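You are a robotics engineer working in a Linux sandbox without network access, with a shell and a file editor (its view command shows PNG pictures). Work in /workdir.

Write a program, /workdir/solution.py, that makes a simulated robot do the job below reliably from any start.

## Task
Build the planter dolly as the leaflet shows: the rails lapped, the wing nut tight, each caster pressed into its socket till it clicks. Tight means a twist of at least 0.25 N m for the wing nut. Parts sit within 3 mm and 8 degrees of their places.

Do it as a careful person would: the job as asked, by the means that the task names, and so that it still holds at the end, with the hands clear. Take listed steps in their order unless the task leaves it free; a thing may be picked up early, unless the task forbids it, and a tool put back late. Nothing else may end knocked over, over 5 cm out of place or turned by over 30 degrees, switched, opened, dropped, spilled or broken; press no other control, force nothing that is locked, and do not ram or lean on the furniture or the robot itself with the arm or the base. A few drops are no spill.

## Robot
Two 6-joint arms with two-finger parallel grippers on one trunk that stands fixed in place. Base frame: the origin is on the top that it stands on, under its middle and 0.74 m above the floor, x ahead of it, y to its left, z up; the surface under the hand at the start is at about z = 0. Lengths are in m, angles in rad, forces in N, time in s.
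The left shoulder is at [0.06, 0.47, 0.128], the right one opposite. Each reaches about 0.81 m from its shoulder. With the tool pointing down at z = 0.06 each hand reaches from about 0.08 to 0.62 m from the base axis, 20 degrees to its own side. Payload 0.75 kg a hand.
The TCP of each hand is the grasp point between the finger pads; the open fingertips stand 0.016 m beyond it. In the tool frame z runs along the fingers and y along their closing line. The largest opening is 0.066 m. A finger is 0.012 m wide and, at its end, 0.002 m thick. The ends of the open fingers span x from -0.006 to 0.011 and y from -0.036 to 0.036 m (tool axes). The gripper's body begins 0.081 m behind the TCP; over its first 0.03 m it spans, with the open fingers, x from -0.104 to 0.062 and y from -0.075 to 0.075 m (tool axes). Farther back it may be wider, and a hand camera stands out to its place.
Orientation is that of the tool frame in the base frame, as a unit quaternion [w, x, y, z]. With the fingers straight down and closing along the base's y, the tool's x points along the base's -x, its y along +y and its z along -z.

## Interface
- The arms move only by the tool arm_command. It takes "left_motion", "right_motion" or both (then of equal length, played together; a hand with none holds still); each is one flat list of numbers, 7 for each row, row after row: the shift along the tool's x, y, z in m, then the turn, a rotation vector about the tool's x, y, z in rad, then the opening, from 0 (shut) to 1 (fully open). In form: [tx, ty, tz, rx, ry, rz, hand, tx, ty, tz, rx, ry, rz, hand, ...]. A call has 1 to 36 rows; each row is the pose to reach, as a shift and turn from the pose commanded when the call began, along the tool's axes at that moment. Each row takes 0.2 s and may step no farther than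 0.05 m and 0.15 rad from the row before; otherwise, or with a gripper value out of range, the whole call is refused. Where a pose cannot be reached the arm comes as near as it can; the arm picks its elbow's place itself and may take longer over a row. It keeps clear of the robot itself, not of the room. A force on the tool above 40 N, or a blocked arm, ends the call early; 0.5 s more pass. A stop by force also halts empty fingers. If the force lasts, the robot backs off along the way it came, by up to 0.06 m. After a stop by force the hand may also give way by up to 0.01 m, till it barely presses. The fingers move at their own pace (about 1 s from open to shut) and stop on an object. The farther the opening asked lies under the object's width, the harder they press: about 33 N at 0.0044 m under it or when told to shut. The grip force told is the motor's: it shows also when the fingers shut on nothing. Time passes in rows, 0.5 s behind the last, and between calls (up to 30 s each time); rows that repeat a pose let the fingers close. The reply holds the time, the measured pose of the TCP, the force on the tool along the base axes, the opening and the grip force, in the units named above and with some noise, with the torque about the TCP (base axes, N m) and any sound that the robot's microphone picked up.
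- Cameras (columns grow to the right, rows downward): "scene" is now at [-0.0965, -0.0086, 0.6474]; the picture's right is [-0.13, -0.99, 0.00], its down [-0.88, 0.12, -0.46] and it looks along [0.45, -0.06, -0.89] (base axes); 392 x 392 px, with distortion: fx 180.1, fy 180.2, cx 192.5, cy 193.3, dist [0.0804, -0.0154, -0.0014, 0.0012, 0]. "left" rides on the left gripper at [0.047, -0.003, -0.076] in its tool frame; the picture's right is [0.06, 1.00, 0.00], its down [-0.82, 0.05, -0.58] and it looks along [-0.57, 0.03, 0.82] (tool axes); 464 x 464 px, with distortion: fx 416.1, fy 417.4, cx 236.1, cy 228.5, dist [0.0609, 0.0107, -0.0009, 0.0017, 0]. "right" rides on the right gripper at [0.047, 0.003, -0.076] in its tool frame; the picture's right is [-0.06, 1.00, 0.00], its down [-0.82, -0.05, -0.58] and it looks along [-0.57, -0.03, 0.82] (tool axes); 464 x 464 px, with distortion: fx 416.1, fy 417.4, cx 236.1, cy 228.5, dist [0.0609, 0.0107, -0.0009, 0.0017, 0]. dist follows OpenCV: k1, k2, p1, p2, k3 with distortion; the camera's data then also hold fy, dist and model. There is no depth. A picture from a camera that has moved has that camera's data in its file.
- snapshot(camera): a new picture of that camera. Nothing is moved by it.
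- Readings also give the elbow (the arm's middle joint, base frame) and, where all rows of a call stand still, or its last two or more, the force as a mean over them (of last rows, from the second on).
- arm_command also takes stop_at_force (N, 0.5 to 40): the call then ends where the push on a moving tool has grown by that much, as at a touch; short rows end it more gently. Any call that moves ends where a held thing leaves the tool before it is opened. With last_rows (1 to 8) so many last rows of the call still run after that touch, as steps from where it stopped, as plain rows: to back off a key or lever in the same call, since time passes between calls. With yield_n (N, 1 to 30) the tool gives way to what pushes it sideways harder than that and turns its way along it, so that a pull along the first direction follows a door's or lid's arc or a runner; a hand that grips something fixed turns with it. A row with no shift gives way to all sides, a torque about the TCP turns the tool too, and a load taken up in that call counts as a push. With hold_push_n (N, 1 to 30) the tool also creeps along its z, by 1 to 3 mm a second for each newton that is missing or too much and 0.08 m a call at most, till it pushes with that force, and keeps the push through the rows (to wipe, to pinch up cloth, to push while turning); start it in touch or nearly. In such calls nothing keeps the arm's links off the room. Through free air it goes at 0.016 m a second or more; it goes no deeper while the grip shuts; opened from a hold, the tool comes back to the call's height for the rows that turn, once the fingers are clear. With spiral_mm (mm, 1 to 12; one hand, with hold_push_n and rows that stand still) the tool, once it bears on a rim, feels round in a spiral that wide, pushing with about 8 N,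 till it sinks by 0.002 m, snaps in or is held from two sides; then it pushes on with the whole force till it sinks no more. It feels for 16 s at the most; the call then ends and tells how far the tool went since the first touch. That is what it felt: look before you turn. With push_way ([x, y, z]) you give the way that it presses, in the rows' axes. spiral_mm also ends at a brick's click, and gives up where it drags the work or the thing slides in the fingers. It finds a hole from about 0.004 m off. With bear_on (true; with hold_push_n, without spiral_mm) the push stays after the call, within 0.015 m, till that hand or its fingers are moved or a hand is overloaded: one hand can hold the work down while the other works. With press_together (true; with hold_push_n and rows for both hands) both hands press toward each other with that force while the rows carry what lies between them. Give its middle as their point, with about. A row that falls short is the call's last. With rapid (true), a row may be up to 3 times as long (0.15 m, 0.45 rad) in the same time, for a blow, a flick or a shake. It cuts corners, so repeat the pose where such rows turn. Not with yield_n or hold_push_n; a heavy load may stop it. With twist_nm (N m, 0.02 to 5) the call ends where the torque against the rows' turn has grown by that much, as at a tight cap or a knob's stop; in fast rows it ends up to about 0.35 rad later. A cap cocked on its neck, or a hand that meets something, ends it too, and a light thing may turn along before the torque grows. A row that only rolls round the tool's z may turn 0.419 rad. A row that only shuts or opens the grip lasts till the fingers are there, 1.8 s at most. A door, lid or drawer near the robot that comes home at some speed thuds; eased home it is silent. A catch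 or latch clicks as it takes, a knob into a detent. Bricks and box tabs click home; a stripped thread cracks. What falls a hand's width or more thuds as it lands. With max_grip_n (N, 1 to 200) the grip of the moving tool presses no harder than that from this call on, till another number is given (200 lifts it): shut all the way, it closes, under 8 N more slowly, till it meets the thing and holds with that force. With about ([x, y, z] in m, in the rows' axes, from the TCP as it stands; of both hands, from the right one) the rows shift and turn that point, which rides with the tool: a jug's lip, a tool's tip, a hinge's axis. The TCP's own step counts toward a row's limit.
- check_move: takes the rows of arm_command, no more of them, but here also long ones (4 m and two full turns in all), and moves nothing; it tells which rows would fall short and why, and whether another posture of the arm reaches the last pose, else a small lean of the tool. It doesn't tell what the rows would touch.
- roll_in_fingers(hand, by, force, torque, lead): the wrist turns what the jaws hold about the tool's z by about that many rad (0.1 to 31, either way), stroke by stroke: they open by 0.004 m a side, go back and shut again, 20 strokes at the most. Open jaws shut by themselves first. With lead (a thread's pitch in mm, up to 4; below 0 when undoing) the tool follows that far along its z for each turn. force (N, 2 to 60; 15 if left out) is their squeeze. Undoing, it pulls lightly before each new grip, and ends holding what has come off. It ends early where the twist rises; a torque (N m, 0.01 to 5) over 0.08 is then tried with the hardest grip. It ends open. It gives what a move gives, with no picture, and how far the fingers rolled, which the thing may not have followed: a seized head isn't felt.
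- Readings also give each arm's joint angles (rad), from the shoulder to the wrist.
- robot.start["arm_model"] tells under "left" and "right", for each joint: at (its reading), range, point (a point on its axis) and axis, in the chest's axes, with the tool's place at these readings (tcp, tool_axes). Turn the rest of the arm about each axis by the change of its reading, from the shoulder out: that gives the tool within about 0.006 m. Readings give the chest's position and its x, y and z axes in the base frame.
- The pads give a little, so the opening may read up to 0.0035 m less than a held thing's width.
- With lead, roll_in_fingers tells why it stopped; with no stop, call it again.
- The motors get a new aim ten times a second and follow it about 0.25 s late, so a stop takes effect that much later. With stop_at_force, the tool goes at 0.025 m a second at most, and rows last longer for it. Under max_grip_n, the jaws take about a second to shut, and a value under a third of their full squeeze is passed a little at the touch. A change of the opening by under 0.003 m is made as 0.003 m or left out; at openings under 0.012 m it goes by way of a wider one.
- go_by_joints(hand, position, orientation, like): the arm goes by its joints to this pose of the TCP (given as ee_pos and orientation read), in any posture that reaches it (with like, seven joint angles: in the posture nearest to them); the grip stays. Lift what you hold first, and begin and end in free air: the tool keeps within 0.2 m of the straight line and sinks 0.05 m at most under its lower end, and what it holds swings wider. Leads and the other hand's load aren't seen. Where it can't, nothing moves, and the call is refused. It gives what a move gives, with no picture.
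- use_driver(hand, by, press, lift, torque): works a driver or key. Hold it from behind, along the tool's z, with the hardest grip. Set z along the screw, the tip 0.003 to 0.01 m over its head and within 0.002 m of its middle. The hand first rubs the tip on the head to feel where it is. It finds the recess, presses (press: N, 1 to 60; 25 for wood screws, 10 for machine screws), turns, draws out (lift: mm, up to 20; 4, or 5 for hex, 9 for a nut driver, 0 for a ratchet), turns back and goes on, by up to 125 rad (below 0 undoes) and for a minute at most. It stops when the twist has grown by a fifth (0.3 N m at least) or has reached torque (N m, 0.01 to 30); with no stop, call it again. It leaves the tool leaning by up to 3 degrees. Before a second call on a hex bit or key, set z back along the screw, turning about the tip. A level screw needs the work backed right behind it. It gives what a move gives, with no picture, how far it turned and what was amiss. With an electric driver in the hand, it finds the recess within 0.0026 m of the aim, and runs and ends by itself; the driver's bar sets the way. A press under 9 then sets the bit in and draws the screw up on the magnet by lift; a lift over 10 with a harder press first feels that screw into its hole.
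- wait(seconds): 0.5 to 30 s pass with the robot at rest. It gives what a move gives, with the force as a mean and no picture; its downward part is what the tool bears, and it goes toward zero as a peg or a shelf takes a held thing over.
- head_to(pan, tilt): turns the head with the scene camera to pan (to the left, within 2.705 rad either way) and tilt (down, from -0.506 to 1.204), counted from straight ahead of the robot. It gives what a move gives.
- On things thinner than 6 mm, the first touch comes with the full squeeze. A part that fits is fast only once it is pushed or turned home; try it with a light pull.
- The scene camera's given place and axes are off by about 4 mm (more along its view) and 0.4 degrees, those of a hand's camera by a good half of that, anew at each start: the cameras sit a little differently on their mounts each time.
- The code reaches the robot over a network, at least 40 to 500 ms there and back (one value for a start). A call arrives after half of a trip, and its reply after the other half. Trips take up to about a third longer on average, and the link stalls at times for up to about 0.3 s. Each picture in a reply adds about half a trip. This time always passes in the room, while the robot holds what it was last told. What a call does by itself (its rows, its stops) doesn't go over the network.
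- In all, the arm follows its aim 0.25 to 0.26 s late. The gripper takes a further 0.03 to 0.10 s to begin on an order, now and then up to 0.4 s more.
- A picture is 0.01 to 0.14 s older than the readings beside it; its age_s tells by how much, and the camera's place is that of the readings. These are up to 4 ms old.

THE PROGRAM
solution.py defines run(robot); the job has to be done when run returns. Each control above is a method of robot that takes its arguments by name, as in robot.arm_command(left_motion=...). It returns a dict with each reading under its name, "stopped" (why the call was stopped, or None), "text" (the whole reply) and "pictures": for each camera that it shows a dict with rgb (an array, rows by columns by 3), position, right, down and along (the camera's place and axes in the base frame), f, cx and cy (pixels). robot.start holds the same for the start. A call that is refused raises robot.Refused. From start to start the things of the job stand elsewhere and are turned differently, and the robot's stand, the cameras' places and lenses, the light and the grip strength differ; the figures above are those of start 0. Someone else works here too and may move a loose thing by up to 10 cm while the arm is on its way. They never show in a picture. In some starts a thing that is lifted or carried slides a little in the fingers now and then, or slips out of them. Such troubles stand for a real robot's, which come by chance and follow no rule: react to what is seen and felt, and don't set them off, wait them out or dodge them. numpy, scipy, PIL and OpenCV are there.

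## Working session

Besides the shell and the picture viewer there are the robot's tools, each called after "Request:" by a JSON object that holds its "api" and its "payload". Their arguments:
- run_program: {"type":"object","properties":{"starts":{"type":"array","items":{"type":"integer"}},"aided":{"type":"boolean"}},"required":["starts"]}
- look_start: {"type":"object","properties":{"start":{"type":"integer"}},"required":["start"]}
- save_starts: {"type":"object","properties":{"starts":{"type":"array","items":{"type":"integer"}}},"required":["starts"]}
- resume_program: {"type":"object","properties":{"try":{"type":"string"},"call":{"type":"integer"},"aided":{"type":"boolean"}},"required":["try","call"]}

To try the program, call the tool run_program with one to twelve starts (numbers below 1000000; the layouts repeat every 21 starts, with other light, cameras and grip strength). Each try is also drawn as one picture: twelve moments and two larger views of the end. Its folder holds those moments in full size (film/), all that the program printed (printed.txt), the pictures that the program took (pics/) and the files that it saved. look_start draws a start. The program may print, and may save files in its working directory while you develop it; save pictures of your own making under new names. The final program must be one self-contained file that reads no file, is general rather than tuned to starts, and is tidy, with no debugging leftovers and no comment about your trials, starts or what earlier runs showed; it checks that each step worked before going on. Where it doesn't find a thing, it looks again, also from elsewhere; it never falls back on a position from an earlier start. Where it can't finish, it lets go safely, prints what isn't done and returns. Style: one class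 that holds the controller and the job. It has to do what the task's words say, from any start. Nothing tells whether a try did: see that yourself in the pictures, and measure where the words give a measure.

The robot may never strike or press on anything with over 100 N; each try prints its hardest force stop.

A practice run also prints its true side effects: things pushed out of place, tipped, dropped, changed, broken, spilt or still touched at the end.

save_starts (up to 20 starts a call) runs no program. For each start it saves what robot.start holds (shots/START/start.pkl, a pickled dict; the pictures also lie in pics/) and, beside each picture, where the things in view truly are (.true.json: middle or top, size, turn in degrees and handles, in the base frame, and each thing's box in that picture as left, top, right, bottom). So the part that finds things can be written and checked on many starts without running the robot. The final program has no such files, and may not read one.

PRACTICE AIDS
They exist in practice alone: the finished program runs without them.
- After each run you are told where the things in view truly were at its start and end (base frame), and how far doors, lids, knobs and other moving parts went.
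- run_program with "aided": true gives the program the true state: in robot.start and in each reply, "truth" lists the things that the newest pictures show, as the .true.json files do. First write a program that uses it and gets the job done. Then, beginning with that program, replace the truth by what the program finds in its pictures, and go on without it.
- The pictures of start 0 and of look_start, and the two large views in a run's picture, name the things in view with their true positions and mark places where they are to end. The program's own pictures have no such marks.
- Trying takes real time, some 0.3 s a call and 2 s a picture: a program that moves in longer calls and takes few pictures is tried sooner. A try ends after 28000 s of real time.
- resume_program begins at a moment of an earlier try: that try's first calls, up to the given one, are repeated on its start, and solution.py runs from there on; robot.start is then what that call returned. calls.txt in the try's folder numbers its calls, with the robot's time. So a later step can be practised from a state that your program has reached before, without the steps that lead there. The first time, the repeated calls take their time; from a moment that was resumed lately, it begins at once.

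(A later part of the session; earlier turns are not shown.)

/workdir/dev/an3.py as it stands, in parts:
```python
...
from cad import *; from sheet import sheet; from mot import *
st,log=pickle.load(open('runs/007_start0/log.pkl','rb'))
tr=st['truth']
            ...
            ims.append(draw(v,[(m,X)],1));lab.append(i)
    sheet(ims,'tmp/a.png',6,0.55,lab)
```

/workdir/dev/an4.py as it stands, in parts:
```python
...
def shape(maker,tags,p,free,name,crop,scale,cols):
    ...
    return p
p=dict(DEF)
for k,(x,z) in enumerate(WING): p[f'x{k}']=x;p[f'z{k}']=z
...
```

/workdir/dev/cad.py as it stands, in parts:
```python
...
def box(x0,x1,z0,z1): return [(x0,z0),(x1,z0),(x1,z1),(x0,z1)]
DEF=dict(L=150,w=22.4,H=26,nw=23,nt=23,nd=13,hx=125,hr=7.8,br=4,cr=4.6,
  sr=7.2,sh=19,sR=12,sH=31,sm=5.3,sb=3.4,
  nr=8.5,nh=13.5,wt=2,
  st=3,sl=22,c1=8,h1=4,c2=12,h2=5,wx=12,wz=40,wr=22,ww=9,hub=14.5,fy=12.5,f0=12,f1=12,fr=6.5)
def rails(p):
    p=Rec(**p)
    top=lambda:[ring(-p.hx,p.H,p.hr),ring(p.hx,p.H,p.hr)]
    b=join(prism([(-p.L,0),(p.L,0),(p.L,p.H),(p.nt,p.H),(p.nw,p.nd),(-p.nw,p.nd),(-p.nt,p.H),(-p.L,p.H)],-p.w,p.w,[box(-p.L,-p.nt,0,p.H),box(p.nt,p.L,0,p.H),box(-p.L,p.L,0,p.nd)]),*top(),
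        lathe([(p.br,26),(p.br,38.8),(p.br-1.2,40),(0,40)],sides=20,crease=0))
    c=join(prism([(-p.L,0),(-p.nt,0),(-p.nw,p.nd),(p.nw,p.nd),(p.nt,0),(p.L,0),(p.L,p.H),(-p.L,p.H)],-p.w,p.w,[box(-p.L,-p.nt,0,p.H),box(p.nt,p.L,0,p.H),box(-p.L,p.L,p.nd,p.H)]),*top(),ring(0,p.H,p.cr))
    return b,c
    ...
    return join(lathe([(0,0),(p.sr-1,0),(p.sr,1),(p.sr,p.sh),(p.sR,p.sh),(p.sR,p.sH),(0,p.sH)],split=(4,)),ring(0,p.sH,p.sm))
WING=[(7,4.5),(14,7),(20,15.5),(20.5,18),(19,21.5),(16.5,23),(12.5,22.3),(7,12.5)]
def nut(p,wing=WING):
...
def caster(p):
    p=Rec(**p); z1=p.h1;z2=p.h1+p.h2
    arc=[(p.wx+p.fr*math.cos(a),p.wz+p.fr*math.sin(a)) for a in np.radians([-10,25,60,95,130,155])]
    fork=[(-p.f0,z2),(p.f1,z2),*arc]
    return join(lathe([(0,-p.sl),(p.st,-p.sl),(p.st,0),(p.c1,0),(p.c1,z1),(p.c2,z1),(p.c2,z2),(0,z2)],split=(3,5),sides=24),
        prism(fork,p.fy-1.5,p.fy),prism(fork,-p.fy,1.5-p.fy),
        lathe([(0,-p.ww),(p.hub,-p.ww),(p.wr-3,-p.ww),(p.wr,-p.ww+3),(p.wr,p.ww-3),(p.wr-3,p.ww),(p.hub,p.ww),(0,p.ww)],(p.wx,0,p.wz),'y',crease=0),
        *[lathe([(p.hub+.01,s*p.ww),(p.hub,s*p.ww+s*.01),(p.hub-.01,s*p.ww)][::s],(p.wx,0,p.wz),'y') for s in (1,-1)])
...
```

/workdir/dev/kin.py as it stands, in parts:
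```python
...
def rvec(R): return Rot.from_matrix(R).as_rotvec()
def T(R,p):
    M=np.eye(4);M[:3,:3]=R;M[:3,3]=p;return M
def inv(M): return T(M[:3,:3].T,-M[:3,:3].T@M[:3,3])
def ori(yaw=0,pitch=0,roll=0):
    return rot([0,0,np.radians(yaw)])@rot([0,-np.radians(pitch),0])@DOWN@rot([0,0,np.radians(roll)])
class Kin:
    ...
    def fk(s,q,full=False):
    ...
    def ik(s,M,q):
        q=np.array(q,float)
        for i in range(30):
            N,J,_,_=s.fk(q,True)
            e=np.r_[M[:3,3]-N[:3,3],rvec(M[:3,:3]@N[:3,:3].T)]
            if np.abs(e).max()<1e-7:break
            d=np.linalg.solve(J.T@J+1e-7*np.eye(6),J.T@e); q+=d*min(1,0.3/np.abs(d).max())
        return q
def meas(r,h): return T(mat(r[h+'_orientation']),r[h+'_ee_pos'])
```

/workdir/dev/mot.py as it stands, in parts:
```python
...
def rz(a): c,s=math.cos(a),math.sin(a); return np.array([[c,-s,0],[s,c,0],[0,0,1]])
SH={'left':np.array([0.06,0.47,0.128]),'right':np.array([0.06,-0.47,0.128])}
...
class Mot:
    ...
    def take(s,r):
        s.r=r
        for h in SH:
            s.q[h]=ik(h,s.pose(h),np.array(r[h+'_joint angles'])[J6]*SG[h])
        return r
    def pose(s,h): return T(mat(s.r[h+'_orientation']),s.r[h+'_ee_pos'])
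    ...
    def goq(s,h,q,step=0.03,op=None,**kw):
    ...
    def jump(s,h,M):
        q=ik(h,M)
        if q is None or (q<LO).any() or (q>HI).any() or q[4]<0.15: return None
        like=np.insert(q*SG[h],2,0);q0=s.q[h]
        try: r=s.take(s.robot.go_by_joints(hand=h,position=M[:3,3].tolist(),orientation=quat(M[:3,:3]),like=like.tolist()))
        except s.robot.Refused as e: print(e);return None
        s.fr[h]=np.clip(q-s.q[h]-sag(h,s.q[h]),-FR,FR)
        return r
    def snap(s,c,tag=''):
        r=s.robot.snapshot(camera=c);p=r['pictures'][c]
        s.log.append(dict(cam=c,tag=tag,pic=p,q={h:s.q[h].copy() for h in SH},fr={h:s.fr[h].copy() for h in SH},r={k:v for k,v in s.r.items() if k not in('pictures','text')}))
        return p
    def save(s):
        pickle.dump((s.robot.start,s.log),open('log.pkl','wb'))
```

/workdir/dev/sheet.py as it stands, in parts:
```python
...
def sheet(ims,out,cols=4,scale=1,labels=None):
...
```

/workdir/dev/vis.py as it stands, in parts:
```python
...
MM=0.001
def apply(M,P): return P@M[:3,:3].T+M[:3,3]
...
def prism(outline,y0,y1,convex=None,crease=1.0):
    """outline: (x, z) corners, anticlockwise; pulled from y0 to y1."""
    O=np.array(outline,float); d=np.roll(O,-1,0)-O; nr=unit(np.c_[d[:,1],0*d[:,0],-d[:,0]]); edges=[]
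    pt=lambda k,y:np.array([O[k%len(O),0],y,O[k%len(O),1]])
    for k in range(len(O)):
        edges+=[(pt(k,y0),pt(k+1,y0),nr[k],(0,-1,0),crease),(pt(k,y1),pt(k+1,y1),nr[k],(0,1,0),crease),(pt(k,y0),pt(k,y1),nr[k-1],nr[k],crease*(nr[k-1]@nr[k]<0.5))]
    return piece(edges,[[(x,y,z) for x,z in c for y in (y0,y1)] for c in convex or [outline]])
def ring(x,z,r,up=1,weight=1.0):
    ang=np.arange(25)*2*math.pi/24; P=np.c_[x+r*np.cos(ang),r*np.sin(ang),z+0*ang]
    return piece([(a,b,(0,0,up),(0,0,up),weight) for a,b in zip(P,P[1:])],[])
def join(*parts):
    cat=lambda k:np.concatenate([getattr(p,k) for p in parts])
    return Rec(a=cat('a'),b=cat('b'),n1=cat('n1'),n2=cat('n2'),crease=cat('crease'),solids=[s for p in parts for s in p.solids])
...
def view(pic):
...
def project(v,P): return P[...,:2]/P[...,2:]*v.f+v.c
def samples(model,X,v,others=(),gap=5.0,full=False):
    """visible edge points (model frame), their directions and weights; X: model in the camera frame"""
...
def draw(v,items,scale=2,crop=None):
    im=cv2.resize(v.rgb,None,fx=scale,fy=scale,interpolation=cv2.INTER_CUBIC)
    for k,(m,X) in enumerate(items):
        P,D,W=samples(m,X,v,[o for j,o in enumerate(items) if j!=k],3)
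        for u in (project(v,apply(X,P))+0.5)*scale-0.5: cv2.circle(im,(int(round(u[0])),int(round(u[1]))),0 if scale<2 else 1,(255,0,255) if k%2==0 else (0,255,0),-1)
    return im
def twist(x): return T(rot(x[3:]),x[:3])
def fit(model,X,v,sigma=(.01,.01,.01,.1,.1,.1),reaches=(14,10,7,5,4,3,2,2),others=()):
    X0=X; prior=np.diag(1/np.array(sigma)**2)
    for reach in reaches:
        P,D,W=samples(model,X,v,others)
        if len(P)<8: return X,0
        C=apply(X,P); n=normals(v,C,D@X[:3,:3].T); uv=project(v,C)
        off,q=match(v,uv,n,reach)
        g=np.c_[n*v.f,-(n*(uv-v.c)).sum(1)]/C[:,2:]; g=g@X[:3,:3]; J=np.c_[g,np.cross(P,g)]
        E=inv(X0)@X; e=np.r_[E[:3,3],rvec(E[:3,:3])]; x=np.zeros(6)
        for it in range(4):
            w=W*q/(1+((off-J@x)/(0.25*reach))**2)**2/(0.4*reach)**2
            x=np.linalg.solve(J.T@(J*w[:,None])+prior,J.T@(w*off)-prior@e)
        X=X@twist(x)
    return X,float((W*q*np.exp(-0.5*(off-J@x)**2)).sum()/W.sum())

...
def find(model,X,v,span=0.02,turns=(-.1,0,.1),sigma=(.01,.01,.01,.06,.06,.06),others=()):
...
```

View /workdir/tmp/caster.png

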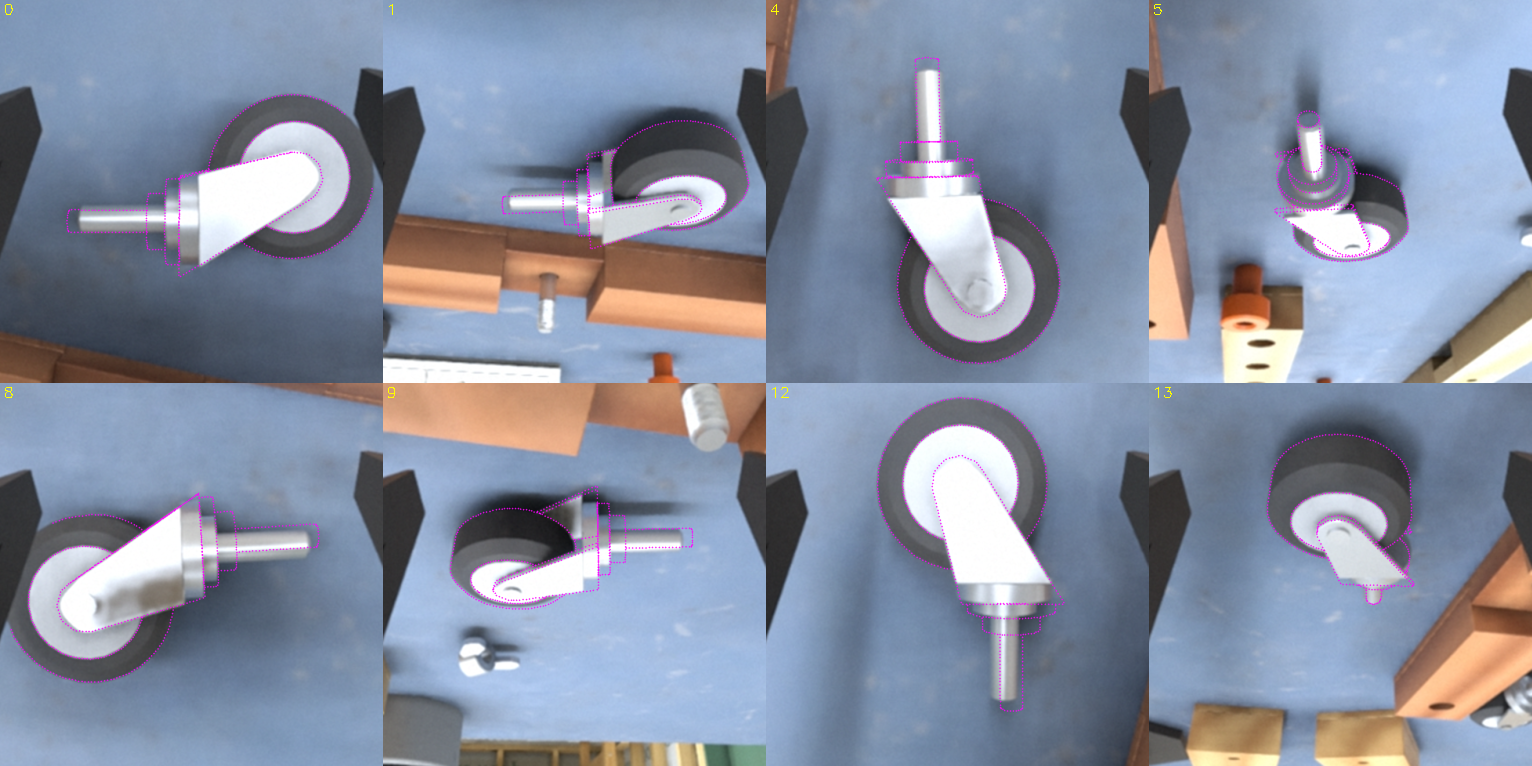

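View /workdir/tmp/nut.png

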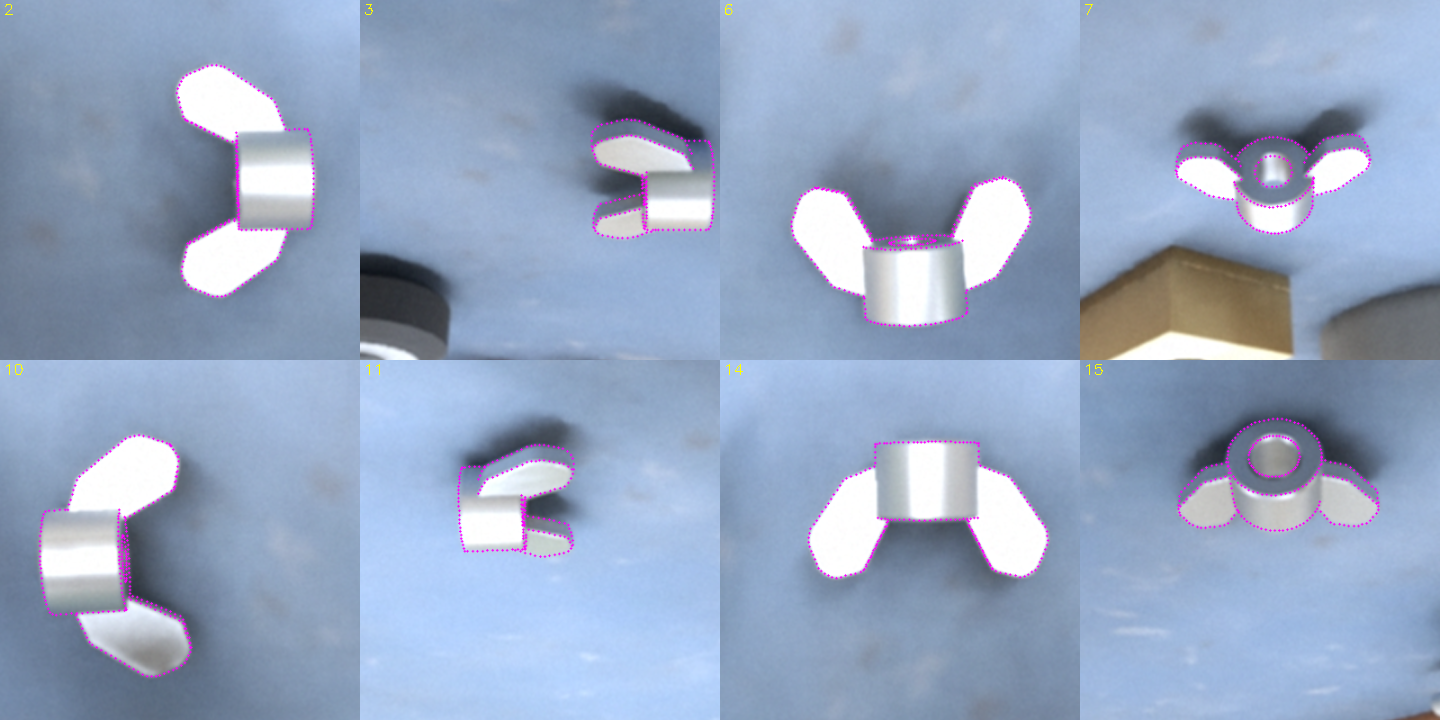

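```bash
cd /workdir; python3 - <<'E'
s=open('dev/an4.py').read()
s=s[:s.index("p=dict(DEF)")]
open('dev/an4.py','w').write(s)
open('dev/an5.py','w').write('''exec(open('/workdir/dev/an4.py').read())
p=dict(DEF);p.update(wr=23,wx=12.5,sl=24.5,h1=3.7,h2=5.3,c2=12.5,c1=8.3,hub=15.3,ww=9.5,fy=12.7,f0=12,f1=12,fr=6.5,st=3.2)
mk=lambda p:caster({**p,'wz':84-p['sl']-p['wr']})
for k in range(2): p=shape(mk,['caster'],p,'st sl c1 h1 c2 h2 wx wr ww hub fy f0 f1 fr'.split(),'caster',np.s_[140:800,140:800],0.58,4)
''')
E
python3 dev/an5.py
```

```text
0 0.39 0.22; 1 0.37 0.18; 4 0.4 0.18; 5 0.28 0.16; 8 0.38 0.19; 9 0.36 0.17; 12 0.43 0.18; 13 0.42 0.16; 
 caster {'st': 3.32, 'sl': 25.45, 'c1': 8.56, 'h1': 4.05, 'c2': 12.93, 'h2': 5.41, 'wx': 12.55, 'wr': 23.05, 'ww': 9.58, 'hub': 15.35, 'fy': 12.45, 'f0': 11.64, 'f1': 13.91, 'fr': 6.53} [0.56 0.43 0.52 0.32 0.51 0.41 0.54 0.46]
range ratio [1.011, 0.965, 1.012, 0.992, 0.977, 1.021, 0.984, 0.954]
0 0.56 0.17; 1 0.44 0.15; 4 0.51 0.18; 5 0.35 0.15; 8 0.51 0.15; 9 0.41 0.16; 12 0.55 0.19; 13 0.45 0.17; 
 caster {'st': 3.36, 'sl': 25.44, 'c1': 8.57, 'h1': 4.05, 'c2': 13.04, 'h2': 5.39, 'wx': 12.49, 'wr': 23.06, 'ww': 9.65, 'hub': 15.35, 'fy': 12.27, 'f0': 11.77, 'f1': 13.89, 'fr': 6.52} [0.56 0.44 0.52 0.37 0.51 0.41 0.55 0.45]
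range ratio [1.011, 0.963, 1.012, 1.034, 0.977, 1.022, 0.984, 0.955]
```

View /workdir/tmp/caster.png

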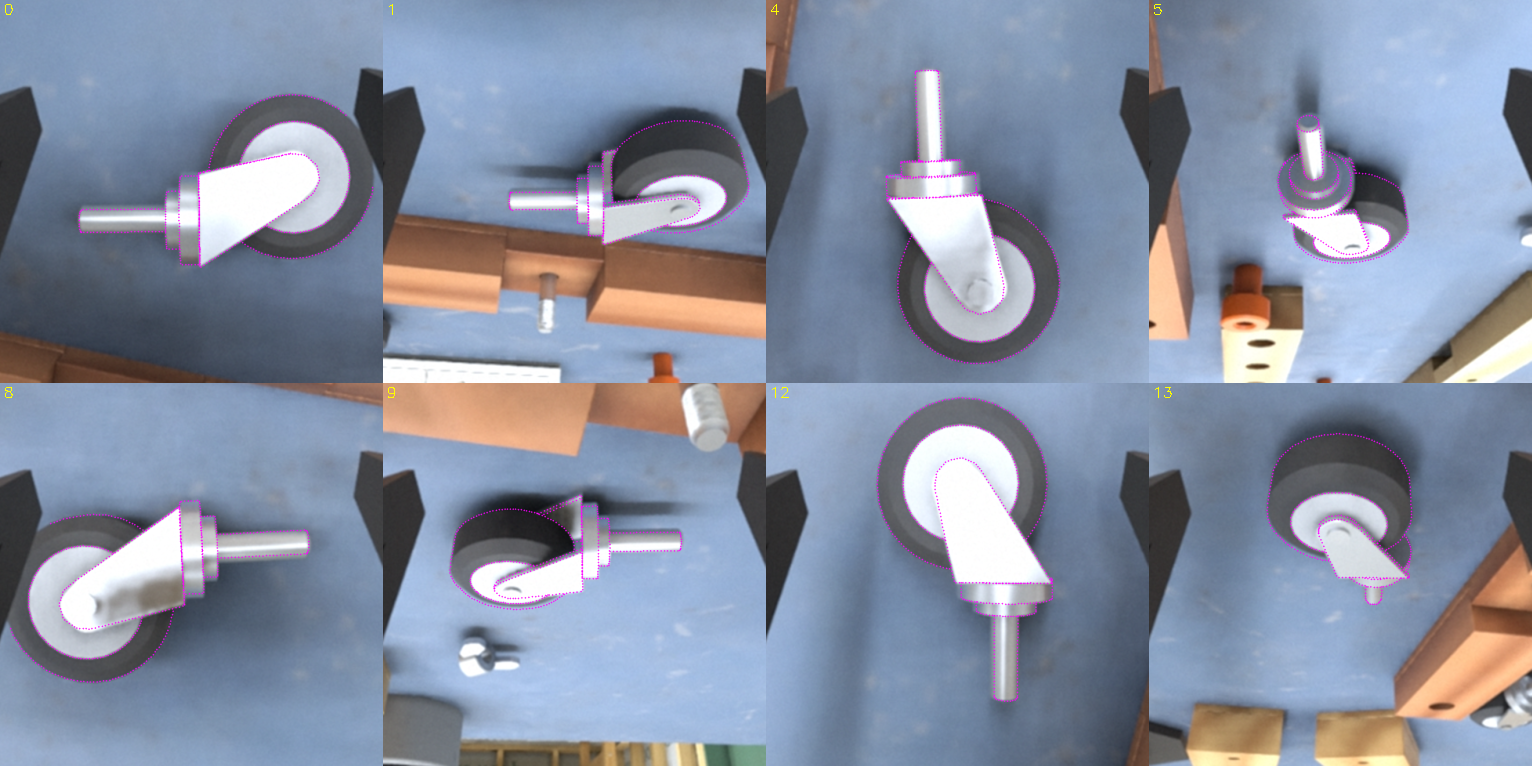

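```bash
cd /workdir; python3 - <<'E'
s=open('dev/cad.py').read()
a=s.index("DEF=");b=s.index("def rails")
s=s[:a]+'''DEF=dict(L=150,w=22.5,H=26,nw=23.1,nt=23.1,nd=13,hx=125,hr=7.75,br=4,cr=4.35,
  sr=7.4,sh=19,sR=12,sH=31,sm=5.7,sb=3.4,
  nr=8.7,nh=12.6,wt=1.75,
  st=3.3,sl=25.4,c1=8.55,h1=4.05,c2=13,h2=5.4,wx=12.5,wz=35.5,wr=23,ww=9.6,hub=15.35,fy=12.3,f0=11.8,f1=13.9,fr=6.5)
'''+s[b:]
s=s.replace("WING=[(7,4.5),(14,7),(20,15.5),(20.5,18),(19,21.5),(16.5,23),(12.5,22.3),(7,12.5)]","WING=[(7,3.1),(14.1,5.9),(20.2,14.7),(20.5,17),(18.7,21.5),(16.2,22.9),(11.2,21.7),(7,13.7)]")
open('dev/cad.py','w').write(s)
E
cat > solution.py <<'E'
import sys; sys.path.insert(0,'/workdir/dev')
from mot import *
def run(robot):
    m=Mot(robot);rng=np.random.default_rng(3)
    tr={t['name']:t for t in robot.start['truth']}
    park={'left':T(ori(),[0.3,0.55,0.25]),'right':T(ori(),[0.3,-0.55,0.25])}
    for h in SH: m.jump(h,park[h])
    for h in SH:
        n=0
        while n<26:
            name=rng.choice(['bolt rail','cross rail'] if h=='left' else ['bolt rail']*3+['cross rail']);t=tr[name]
            p=np.array(t['centre'])+rz(np.radians(t['yaw']))@[rng.choice([-.1,0,0,.1]),0,0]
            R=ori(rng.uniform(-180,180),rng.uniform(-40,35),rng.uniform(-30,30));along=R@np.array([-.57,0,.82]);cam=p-along*rng.uniform(.2,.38)
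            M=T(R,cam-R@np.array([0.047,0,-0.076]))
            if M[2,3]<0.1 or M[0,3]>0.42 or M[0,3]<0.12: continue
            if m.jump(h,M) is None: continue
            d=rng.choice([-1,1],6)*0.02
            m.goq(h,m.q[h]+d); m.log_dir=d
            m.take(robot.wait(seconds=0.5)); m.snap(h,name); m.log[-1]['dir']=np.sign(d); n+=1
        m.jump(h,park[h])
    for pan in (-0.4,0,0.4):
        m.take(robot.head_to(pan=pan,tilt=1.1)); m.snap('scene')
    m.save()
E
```

```text
(no output)
```

Request:
{"api": "run_program", "payload": {"starts": [0,7,13], "aided": true}}

```text
start 0: the program ran to its end; ended at 250 s after 218 calls; force stops 0; side effects: none; picture: runs/008_start0/film.png
truly, at the start (base frame, m): bolt rail middle [0.341, -0.106, 0.02], turned 89.0 degrees; cross rail middle [0.108, 0.145, 0.013], turned -89.0 degrees; caster socket middle [0.491, 0.0, 0.016], turned -178.0 degrees; caster socket middle [0.212, 0.246, 0.016], turned 173.0 degrees; caster socket middle [0.377, 0.341, 0.016], turned -5.0 degrees; caster socket middle [0.29, 0.005, 0.016], turned -105.0 degrees; wing nut middle [0.145, -0.063, 0.009], turned 42.0 degrees; stem caster middle [0.445, -0.238, 0.013], turned 138.0 degrees; stem caster middle [0.255, -0.09, 0.013], turned -168.0 degrees; stem caster middle [0.402, -0.243, 0.013], turned -20.0 degrees; stem caster middle [0.401, -0.59, 0.013], turned 159.0 degrees; socket block middle [0.28, 0.125, 0.013], turned -90.0 degrees; caster block middle [0.337, -0.4, 0.018], turned -67.0 degrees; caster block middle [0.215, -0.415, 0.018], turned -90.0 degrees; leaflet middle [0.648, -0.276, 0.133], turned -85.0 degrees
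truly, at the end (base frame, m): bolt rail middle [0.341, -0.106, 0.02], turned 89.0 degrees; cross rail middle [0.108, 0.145, 0.013], turned -89.0 degrees; caster socket middle [0.491, 0.0, 0.016], turned -178.0 degrees; caster socket middle [0.212, 0.246, 0.016], turned 173.0 degrees; caster socket middle [0.377, 0.341, 0.016], turned -5.0 degrees; caster socket middle [0.29, 0.005, 0.016], turned -105.0 degrees; wing nut middle [0.145, -0.063, 0.009], turned 42.0 degrees; stem caster middle [0.445, -0.238, 0.013], turned 138.0 degrees; stem caster middle [0.255, -0.09, 0.013], turned -168.0 degrees; stem caster middle [0.402, -0.243, 0.013], turned -20.0 degrees; stem caster middle [0.401, -0.59, 0.013], turned 159.0 degrees; caster block middle [0.337, -0.4, 0.018], turned -67.0 degrees; caster block middle [0.215, -0.415, 0.018], turned -90.0 degrees

start 7: the program ran to its end; ended at 258 s after 219 calls; force stops 0; side effects: none; picture: runs/008_start7/film.png
truly, at the start (base frame, m): bolt rail middle [0.415, -0.117, 0.02], turned -3.0 degrees; cross rail middle [0.118, 0.092, 0.013], turned 92.0 degrees; caster socket middle [0.204, 0.229, 0.016], turned 77.0 degrees; caster socket middle [0.23, 0.299, 0.016], turned -156.0 degrees; caster socket middle [0.451, -0.032, 0.016], turned -67.0 degrees; caster socket middle [0.296, -0.175, 0.016], turned -1.0 degrees; wing nut middle [0.208, -0.153, 0.009], turned -102.0 degrees; stem caster middle [0.231, -0.269, 0.013], turned -148.0 degrees; stem caster middle [0.468, -0.239, 0.013], turned -155.0 degrees; stem caster middle [0.091, -0.136, 0.013], turned 99.0 degrees; stem caster middle [0.309, -0.342, 0.013], turned -113.0 degrees; socket block middle [0.28, 0.125, 0.013], turned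 -90.0 degrees; caster block middle [0.298, -0.434, 0.018], turned -101.0 degrees; caster block middle [0.215, -0.415, 0.018], turned -90.0 degrees; leaflet middle [0.693, -0.149, 0.133], turned -92.0 degrees
truly, at the end (base frame, m): bolt rail middle [0.415, -0.117, 0.02], turned -3.0 degrees; cross rail middle [0.118, 0.092, 0.013], turned 92.0 degrees; caster socket middle [0.204, 0.229, 0.016], turned 77.0 degrees; caster socket middle [0.23, 0.299, 0.016], turned -156.0 degrees; caster socket middle [0.451, -0.032, 0.016], turned -67.0 degrees; caster socket middle [0.296, -0.175, 0.016], turned -1.0 degrees; wing nut middle [0.208, -0.153, 0.009], turned -102.0 degrees; stem caster middle [0.231, -0.269, 0.013], turned -148.0 degrees; stem caster middle [0.468, -0.239, 0.013], turned -155.0 degrees; stem caster middle [0.091, -0.136, 0.013], turned 99.0 degrees; stem caster middle [0.309, -0.342, 0.013], turned -113.0 degrees; caster block middle [0.298, -0.434, 0.018], turned -101.0 degrees; caster block middle [0.215, -0.415, 0.018], turned -90.0 degrees
it found no way there; nothing moved

start 13: the program ran to its end; ended at 271 s after 218 calls; force stops 0; side effects: none; picture: runs/008_start13/film.png
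truly, at the start (base frame, m): bolt rail middle [0.296, -0.019, 0.02], turned -115.0 degrees; cross rail middle [0.149, 0.17, 0.013], turned -94.0 degrees; caster socket middle [0.467, 0.292, 0.016], turned 129.0 degrees; caster socket middle [0.396, 0.169, 0.016], turned 33.0 degrees; caster socket middle [0.303, 0.243, 0.016], turned -164.0 degrees; caster socket middle [0.294, 0.35, 0.016], turned 107.0 degrees; wing nut middle [0.15, -0.132, 0.009], turned -134.0 degrees; stem caster middle [0.07, -0.248, 0.013], turned 108.0 degrees; stem caster middle [0.388, -0.366, 0.013], turned -151.0 degrees; stem caster middle [0.401, -0.257, 0.013], turned 119.0 degrees; stem caster middle [0.033, -0.125, 0.013], turned 116.0 degrees; caster block middle [0.27, -0.305, 0.018], turned -90.0 degrees; caster block middle [0.165, -0.265, 0.018], turned -90.0 degrees; socket block middle [0.23, 0.275, 0.013], turned -90.0 degrees; leaflet middle [0.619, -0.113, 0.133], turned -83.0 degrees
truly, at the end (base frame, m): bolt rail middle [0.296, -0.019, 0.02], turned -115.0 degrees; cross rail middle [0.149, 0.17, 0.013], turned -94.0 degrees; caster socket middle [0.467, 0.292, 0.016], turned 129.0 degrees; caster socket middle [0.396, 0.169, 0.016], turned 33.0 degrees; caster socket middle [0.303, 0.243, 0.016], turned -164.0 degrees; caster socket middle [0.294, 0.35, 0.016], turned 107.0 degrees; wing nut middle [0.15, -0.132, 0.009], turned -134.0 degrees; stem caster middle [0.07, -0.248, 0.013], turned 108.0 degrees; stem caster middle [0.388, -0.366, 0.013], turned -151.0 degrees; stem caster middle [0.401, -0.257, 0.013], turned 119.0 degrees; stem caster middle [0.033, -0.125, 0.013], turned 116.0 degrees; caster block middle [0.27, -0.305, 0.018], turned -90.0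 degrees; socket block middle [0.23, 0.275, 0.013], turned -90.0 degrees; caster block middle [0.165, -0.265, 0.018], turned -90.0 degrees
```

```bash
cd /workdir; python3 - <<'E'
s=open('dev/vis.py').read()
s=s.replace("    return X,float((W*q*np.exp(-0.5*(off-J@x)**2)).sum()/W.sum())","    w=W*q*np.exp(-0.5*(off-J@x)**2); fit.info=J.T@(J*w[:,None]); fit.n=W.sum()\n    return X,float(w.sum()/W.sum())")
open('dev/vis.py','w').write(s)
E
cat > dev/an6.py <<'E'
import sys,pickle; sys.path.insert(0,'/workdir/dev')
from cad import *; from sheet import sheet; from mot import *
from scipy.optimize import least_squares
np.set_printoptions(precision=1,suppress=True,linewidth=170)
B,C=rails(DEF);MOD={'bolt rail':B,'cross rail':C}
def mask(v):
    m=np.ones(v.free.shape,np.uint8)
    cv2.fillPoly(m,[np.array([[0,140],[110,120],[120,180],[14,464],[0,464]]),np.array([[464,135],[375,115],[364,175],[464,420]])],0)
    v.free&=m>0
def lever(h,q):
    M,P,X=fk(h,q,True); com=M[:3,3]-M[:3,2]*0.125-M[:3,0]*0.025
    return np.cross(X,com-P)[:,2]
def truecam(l,x,feats):
    h=l['cam'];q=l['qs'];lv=l['lev']
    F={'off':np.ones(6),'flex':lv/np.array([1,.4,.3,.07,.07,.025]),'lash':np.tanh(lv/0.004),'dir':l['dir'],'gain':q-np.array([0,0,1.5,0,1.5,0]),'sin':np.sin(q),'cos':np.cos(q)}
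    dq=sum(x[6+6*i:12+6*i]*F[f] for i,f in enumerate(feats))
    return fk(h,q+dq)@l['mount']@twist(x[:6])
def bundle(ls,obs,W0,feats,x0=None):
    n=6+6*len(feats)
    def res(x,raw=False):
        out=[];cams={i:truecam(l,x[n*(l['cam']=='left'):][:n],feats) for i,l in enumerate(ls)}
        Wp={k:W0[k]@T(rz(x[2*n+3*j+2]),[*x[2*n+3*j:2*n+3*j+2],0]) for j,k in enumerate(MOD)}
        es=[]
        for i,k,X,L in obs:
            E=inv(X)@inv(cams[i])@Wp[k];e=np.r_[E[:3,3],rvec(E[:3,:3])];out.append(L@e);es.append(e)
        if raw: return np.array(es),np.array(out),Wp
        pr=np.r_[np.tile(np.r_[[.002]*3,[.005]*3,[.05]*(n-6)],2),[.0004,.0004,.006]*2]
        return np.r_[np.concatenate(out),x/pr]
    r=least_squares(res,np.zeros(2*n+6) if x0 is None else x0,loss='soft_l1',x_scale=0.01,max_nfev=12)
    return r.x,res(r.x,True),n
def collect(s):
    st,log=pickle.load(open(f'runs/008_start{s}/log.pkl','rb'));ls=[l for l in log if l['cam']!='scene']
    W0={t['name']:T(rz(np.radians(t['yaw'])),[*t['centre'][:2],0]) for t in st['truth'] if t['name'] in MOD}
    for l in ls:
        h=l['cam'];l['v']=view(l['pic']);mask(l['v']);p=st['pictures'][h];l['mount']=inv(meas(st,h))@view(p).pose
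        l['qs']=ik(h,l['v'].pose@inv(l['mount']),l['q'][h]);l['lev']=lever(h,l['qs'])
    feats=['off','flex'];x=None
    for it in range(2):
        obs=[]
        for i,l in enumerate(ls):
            cam=l['v'].pose if x is None else truecam(l,x[n*(l['cam']=='left'):][:n],feats)
            for k in MOD:
                X=inv(cam)@(W0[k] if x is None else Wp[k])
                if samples(MOD[k],X,l['v'])[2].sum()<60: continue
                X,sc=find(MOD[k],X,l['v'],0.04 if x is None else 0.012,(-.08,-.04,0,.04,.08) if x is None else (-.02,0,.02))
                if sc>0.55:
                    cov=np.linalg.inv(fit.info/0.7**2+np.eye(6))+np.diag([.0005**2]*3+[.003**2]*3)
                    obs.append((i,k,X,np.linalg.cholesky(np.linalg.inv(cov)).T))
        x,(es,out,Wp),n=bundle(ls,obs,W0,feats,x)
    for l in ls: l['v']=None;l['pic']=None
    pickle.dump((ls,obs,W0),open(f'tmp/cal{s}.pkl','wb'))
from kin import meas
if __name__=='__main__':
  for s in (0,7,13):
    if len(sys.argv)<2: collect(s)
    ls,obs,W0=pickle.load(open(f'tmp/cal{s}.pkl','rb'))
    for feats in ([],['off'],['off','flex'],['off','flex','lash'],['off','flex','lash','dir','gain']):
        x,(es,out,Wp),n=bundle(ls,obs,W0,feats)
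        print(s,len(obs),feats,'med|e|',np.median(np.abs(es),0)*1000,'chi',np.round(np.sqrt(np.mean(out**2)),2))
        if len(feats) in (2,5):
            for a in range(2): print('   ',['right','left'][a],*[x[a*n+6*i:a*n+6*i+6]*1000 for i in range(len(feats)+1)])
E
time python3 dev/an6.py
```

```text
0 56 [] med|e| [ 5.3  3.6  2.5 37.8 14.3  9.6] chi 9.78
0 56 ['off'] med|e| [ 0.4  0.5  0.9 14.   5.1  1.6] chi 2.06
0 56 ['off', 'flex'] med|e| [ 0.5  0.5  0.9 11.1  5.7  2.7] chi 2.13
    right [ -1.3   1.4   0.1   2.4   9.2 -14. ] [-18.5  -0.7   1.   14.   39.1 -22. ] [-0.  -2.5  1.5  1.5  3.7  0. ]
    left [  0.8   1.8  -3.    6.1 -26.5  52.6] [ 20.   -7.9   8.  -58.3   9.4  63.5] [ 0.  -0.8 -2.6 -0.  -0.4 -0.4]
0 56 ['off', 'flex', 'lash'] med|e| [ 0.5  0.6  1.  14.3  5.3  1.9] chi 2.09
0 56 ['off', 'flex', 'lash', 'dir', 'gain'] med|e| [ 0.6  0.6  0.9 11.5  5.9  2. ] chi 2.15
    right [ -1.1   2.4  -2.    2.    9.  -14.2] [ -5.1  -0.5   4.9  14.7  29.3 -19. ] [-0.   1.  -3.1 -0.4  4.1  0.4] [ 0.   0.5 -4.9 -0.6  0.  -0.6] [ 0.6 -0.4 -0.5  0.2  0.4  0.6] [-5.4  0.2 -3.3  4.9  2.7 -1.5]
    left [ -1.5   1.7  -3.1   5.1 -22.2  44. ] [  4.8  -5.2   6.6 -56.9   8.1  50.8] [ 0.   3.3 -7.3 -3.7  0.  -0.8] [-0.   5.2 -6.6 -0.1  0.4 -1.5] [ 0.4 -0.7 -0.4  1.9  0.6  1.3] [-4.8  1.3 -6.7 -4.2  0.5 -0.9]
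7 54 [] med|e| [ 2.2  1.5  1.9 19.6 14.8  7.1] chi 6.38
7 54 ['off'] med|e| [0.3 0.3 0.5 5.5 3.4 1.2] chi 1.21
7 54 ['off', 'flex'] med|e| [0.3 0.4 0.5 5.7 2.9 1.2] chi 1.18
    right [-0.6  1.6  4.2 -1.4 -6.2 -3. ] [  1.9  14.9 -17.8 -25.7  28.3 -20.7] [-0.   6.4 -6.5  2.5 -0.2  2.4]
    left [ 0.8  3.4  3.6 -0.5  0.1 -0.2] [-12.8  10.2   0.   39.8   9.1  -5.7] [-0.   3.1  3.2  0.1 -0.8 -3.5]
7 54 ['off', 'flex', 'lash'] med|e| [0.3 0.4 0.5 5.6 2.9 1.2] chi 1.17
7 54 ['off', 'flex', 'lash', 'dir', 'gain'] med|e| [0.3 0.3 0.4 5.1 3.4 0.9] chi 1.13
    right [-0.6  1.5  3.9 -1.  -5.8 -3.3] [  4.8  -5.4  -3.5 -25.3  29.2 -21.2] [ -0.  -25.7   8.4   3.8   5.4 -20.2] [ 0.   5.4  3.5  0.3 -1.2  4. ] [-0.1 -1.1  0.2  0.1  0.5 -0.2] [ -2.7 -19.3   0.   -2.7  -3.5   0.1]
    left [ 0.9  3.3  3.4  0.5  0.1 -0.2] [-11.3   9.7   0.4  40.    7.7  -4.9] [ 0.  14.6  1.3  3.1  3.   9.7] [-0.  -9.7 -0.4 -0.1 -0.4 -2.9] [-0.3  0.   0.3  0.3 -0.1 -0.1] [ 0.7  4.8 -3.8 -3.  -3.6 -0.1]
13 70 [] med|e| [ 4.5  4.2  3.5 17.7 31.7  7.5] chi 9.47
13 70 ['off'] med|e| [0.3 0.3 0.4 5.7 2.5 1.3] chi 1.24
13 70 ['off', 'flex'] med|e| [0.3 0.3 0.5 5.  2.  1.3] chi 1.25
    right [ 1.4  0.3  1.9  0.8 -8.2 12. ] [ 12.2   0.6  -0.4 -55.    3.8  16.6] [ 0.   1.7  1.6 -4.4 -1.2  2.7]
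    left [ -0.1   3.2   3.9  -0.1  17.8 -24.8] [ -2.8   0.4  -1.9 -31.3 -26.5 -32.7] [-0.   2.5  0.7 -0.7 -2.8  1.2]
13 70 ['off', 'flex', 'lash'] med|e| [0.3 0.3 0.5 4.6 2.3 1.2] chi 1.2
13 70 ['off', 'flex', 'lash', 'dir', 'gain'] med|e| [0.2 0.2 0.4 4.5 2.6 1.2] chi 1.2
    right [ 1.   0.8  1.3  0.9 -3.1  5.1] [ 14.8   0.5  -1.7 -54.3   4.   24.2] [-0.  -2.3  3.2 -5.8  0.3 -1.4] [ 0.  -0.5  1.7  0.3 -0.5  1.7] [-0.1 -0.  -0.1  0.1  0.2  0. ] [-2.9  0.8  4.4  2.2  3.2 -0.2]
    left [  0.4   3.1   4.2   0.1  12.2 -17. ] [  2.3  -4.6   1.2 -30.7 -26.1 -40.7] [-0.  -2.1  0.8 -1.5 -0.8  1.9] [ 0.   4.6 -1.2 -0.3 -0.4 -0.8] [ 0.1  0.2  0.2  0.1  0.2 -0. ] [2.4 2.7 2.6 0.7 2.3 0.4]
real	1m54.809s
user	2m8.811s
sys	0m2.742s
```

```bash
cd /workdir; cat > dev/an7.py <<'E'
import sys; sys.argv=['x']; exec(open('/workdir/dev/an6.py').read().split("if __name__")[0])
ls,obs,W0=pickle.load(open('tmp/cal0.pkl','rb'))
x,(es,out,Wp),n=bundle(ls,obs,W0,['off'])
# move the mount's roll about the tool into the last joint
st,log=pickle.load(open('runs/007_start0/log.pkl','rb'))
CAL={}
for a,h in enumerate(('right','left')):
    m0=inv(meas(st,h))@view(st['pictures'][h]).pose; m=m0@twist(x[a*n:a*n+6]); off=x[a*n+6:a*n+12].copy()
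    r=rvec(m[:3,:3]@m0[:3,:3].T)[2]; off[5]+=r; m=T(rz(-r),[0,0,0])@m
    CAL[h]=(off,m,m0); print(h,off*1000,(m-m0)[:3,3]*1000,rvec(m[:3,:3]@m0[:3,:3].T)*1000, m0[:3,3]*1000)
pickle.dump(CAL,open('tmp/CAL0.pkl','wb'))
E
python3 dev/an7.py
cat > dev/an8.py <<'E'
import sys,pickle; sys.path.insert(0,'/workdir/dev')
from cad import *; from sheet import sheet; from mot import *
CAL=pickle.load(open('tmp/CAL0.pkl','rb'));st,log=pickle.load(open('runs/007_start0/log.pkl','rb'))
tool=lambda l,h:fk(h,l['q'][h]+CAL[h][0])
ims=[]
for i in (45,47,49):
    l=log[i];v=view(l['pic']);X=inv(tool(l,'left')@CAL['left'][1])@tool(l,'right')
    im=cv2.resize((255*(v.rgb/255.)**0.6).astype(np.uint8),None,fx=2,fy=2,interpolation=cv2.INTER_CUBIC)
    for a in range(-120,121,20):
        for z in range(-200,21,20):
            P=np.array([[a,0,z] if i!=47 else [0,a,z]])*MM;u=project(v,apply(X,P))[0]*2+.5
            cv2.circle(im,(int(u[0]),int(u[1])),3 if a==0 or z==0 else 2,(255,0,0) if a==0 or z==0 else (0,255,0),-1)
            if z==-100 and a%40==0: cv2.putText(im,str(a),(int(u[0]),int(u[1])),0,.5,(255,255,0))
    ims.append(im[250:880,150:900])
sheet(ims,'tmp/a.png',2,1)
E
python3 dev/an8.py
```

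```text
right [-14.4  -2.1   4.4  14.1  37.2 -38.7] [-1.3 -0.7 -0.5] [ 0.5  2.7 -0. ] [ 47.4   2.4 -74.9]
left [ 10.9  -6.6   9.4 -55.2  13.4 102.8] [ 0.6 -3.2 -2.7] [-8.1  4.5  0. ] [ 46.   -3.9 -74.8]
```

View /workdir/tmp/a.png

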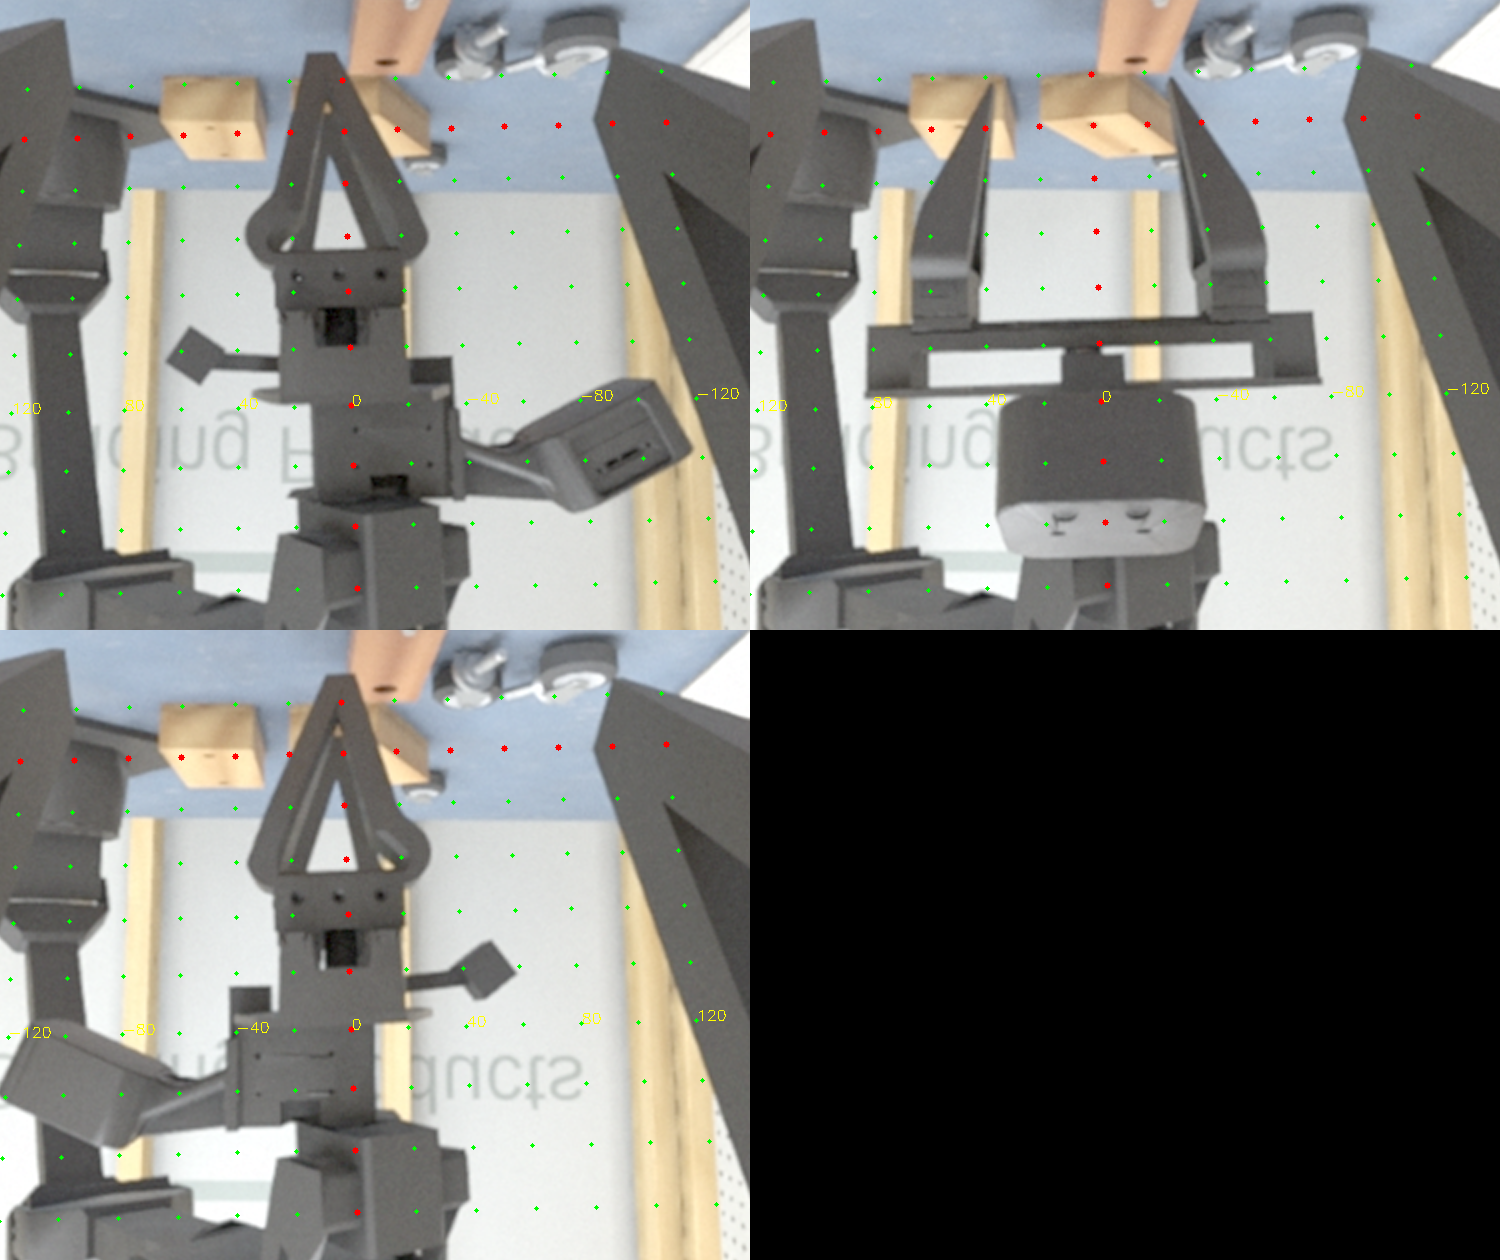

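```bash
cd /workdir; cat > dev/an9.py <<'E'
import sys,pickle; sys.path.insert(0,'/workdir/dev')
from cad import *; from sheet import sheet; from mot import *
CAL=pickle.load(open('tmp/CAL0.pkl','rb'));st,log=pickle.load(open('runs/007_start0/log.pkl','rb'))
F=np.array([(x,y,z) for z,xs,ys in ((16,(-0.5,10),(0,2)),(-36,(-24,27),(4,25)),(-48,(-25,26),(5,28)),(-70,(-19,21),(6,28))) for x in xs for y in ys])*MM
ims=[]
for i in (38,40,41):
    l=log[i];h=l['cam'];v=view(l['pic']);im=(255*(v.rgb/255.)**0.6).astype(np.uint8)
    for s in (1,-1):
        P=(F+[0,l['r'][h+'_width']/2,0])*[1,s,1];C=apply(inv(CAL[h][1]),P)
        cv2.polylines(im,[cv2.convexHull(np.rint(project(v,C)).astype(np.int32))],True,(255,0,0))
    ims.append(im)
l=log[38];v=view(l['pic']);cam=fk('right',l['q']['right']+CAL['right'][0])@CAL['right'][1]
blk=join(prism(box(-70.5,70.5,0,36),-35,35),ring(-45,36,4.3),ring(45,36,4.3))
X,s=find(blk,inv(cam)@T(rz(np.radians(-67)),[.337,-.4,0]),v);print(s,(cam@X)[:3,3]);ims.append(draw(v,[(blk,X)],1))
l=log[28];v=view(l['pic']);cam=fk('left',l['q']['left']+CAL['left'][0])@CAL['left'][1]
blk=join(prism(box(-99.5,99.5,0,26),-22,22),*[ring(x,26,7.75) for x in (-75,-25,25,75)])
X,s=find(blk,inv(cam)@T(rz(np.radians(-90)),[.28,.125,0]),v);print(s,(cam@X)[:3,3]);ims.append(draw(v,[(blk,X)],1))
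st,log=pickle.load(open('runs/008_start0/log.pkl','rb'));v=view(log[-2]['pic'])
lf=prism([(-96,0),(96,0),(0,265)],-210,210)
ims.append(draw(v,[(lf,inv(v.pose)@T(rz(np.radians(5)),[.648,-.276,0]))],3)[0:464,560:1024])
sheet(ims,'tmp/a.png',3,1)
E
python3 dev/an9.py
```

```text
0.5724867275027484 [ 0.32808812 -0.40321047  0.00124029]
0.7154243813667737 [ 0.28377436  0.12487078 -0.00224537]
```

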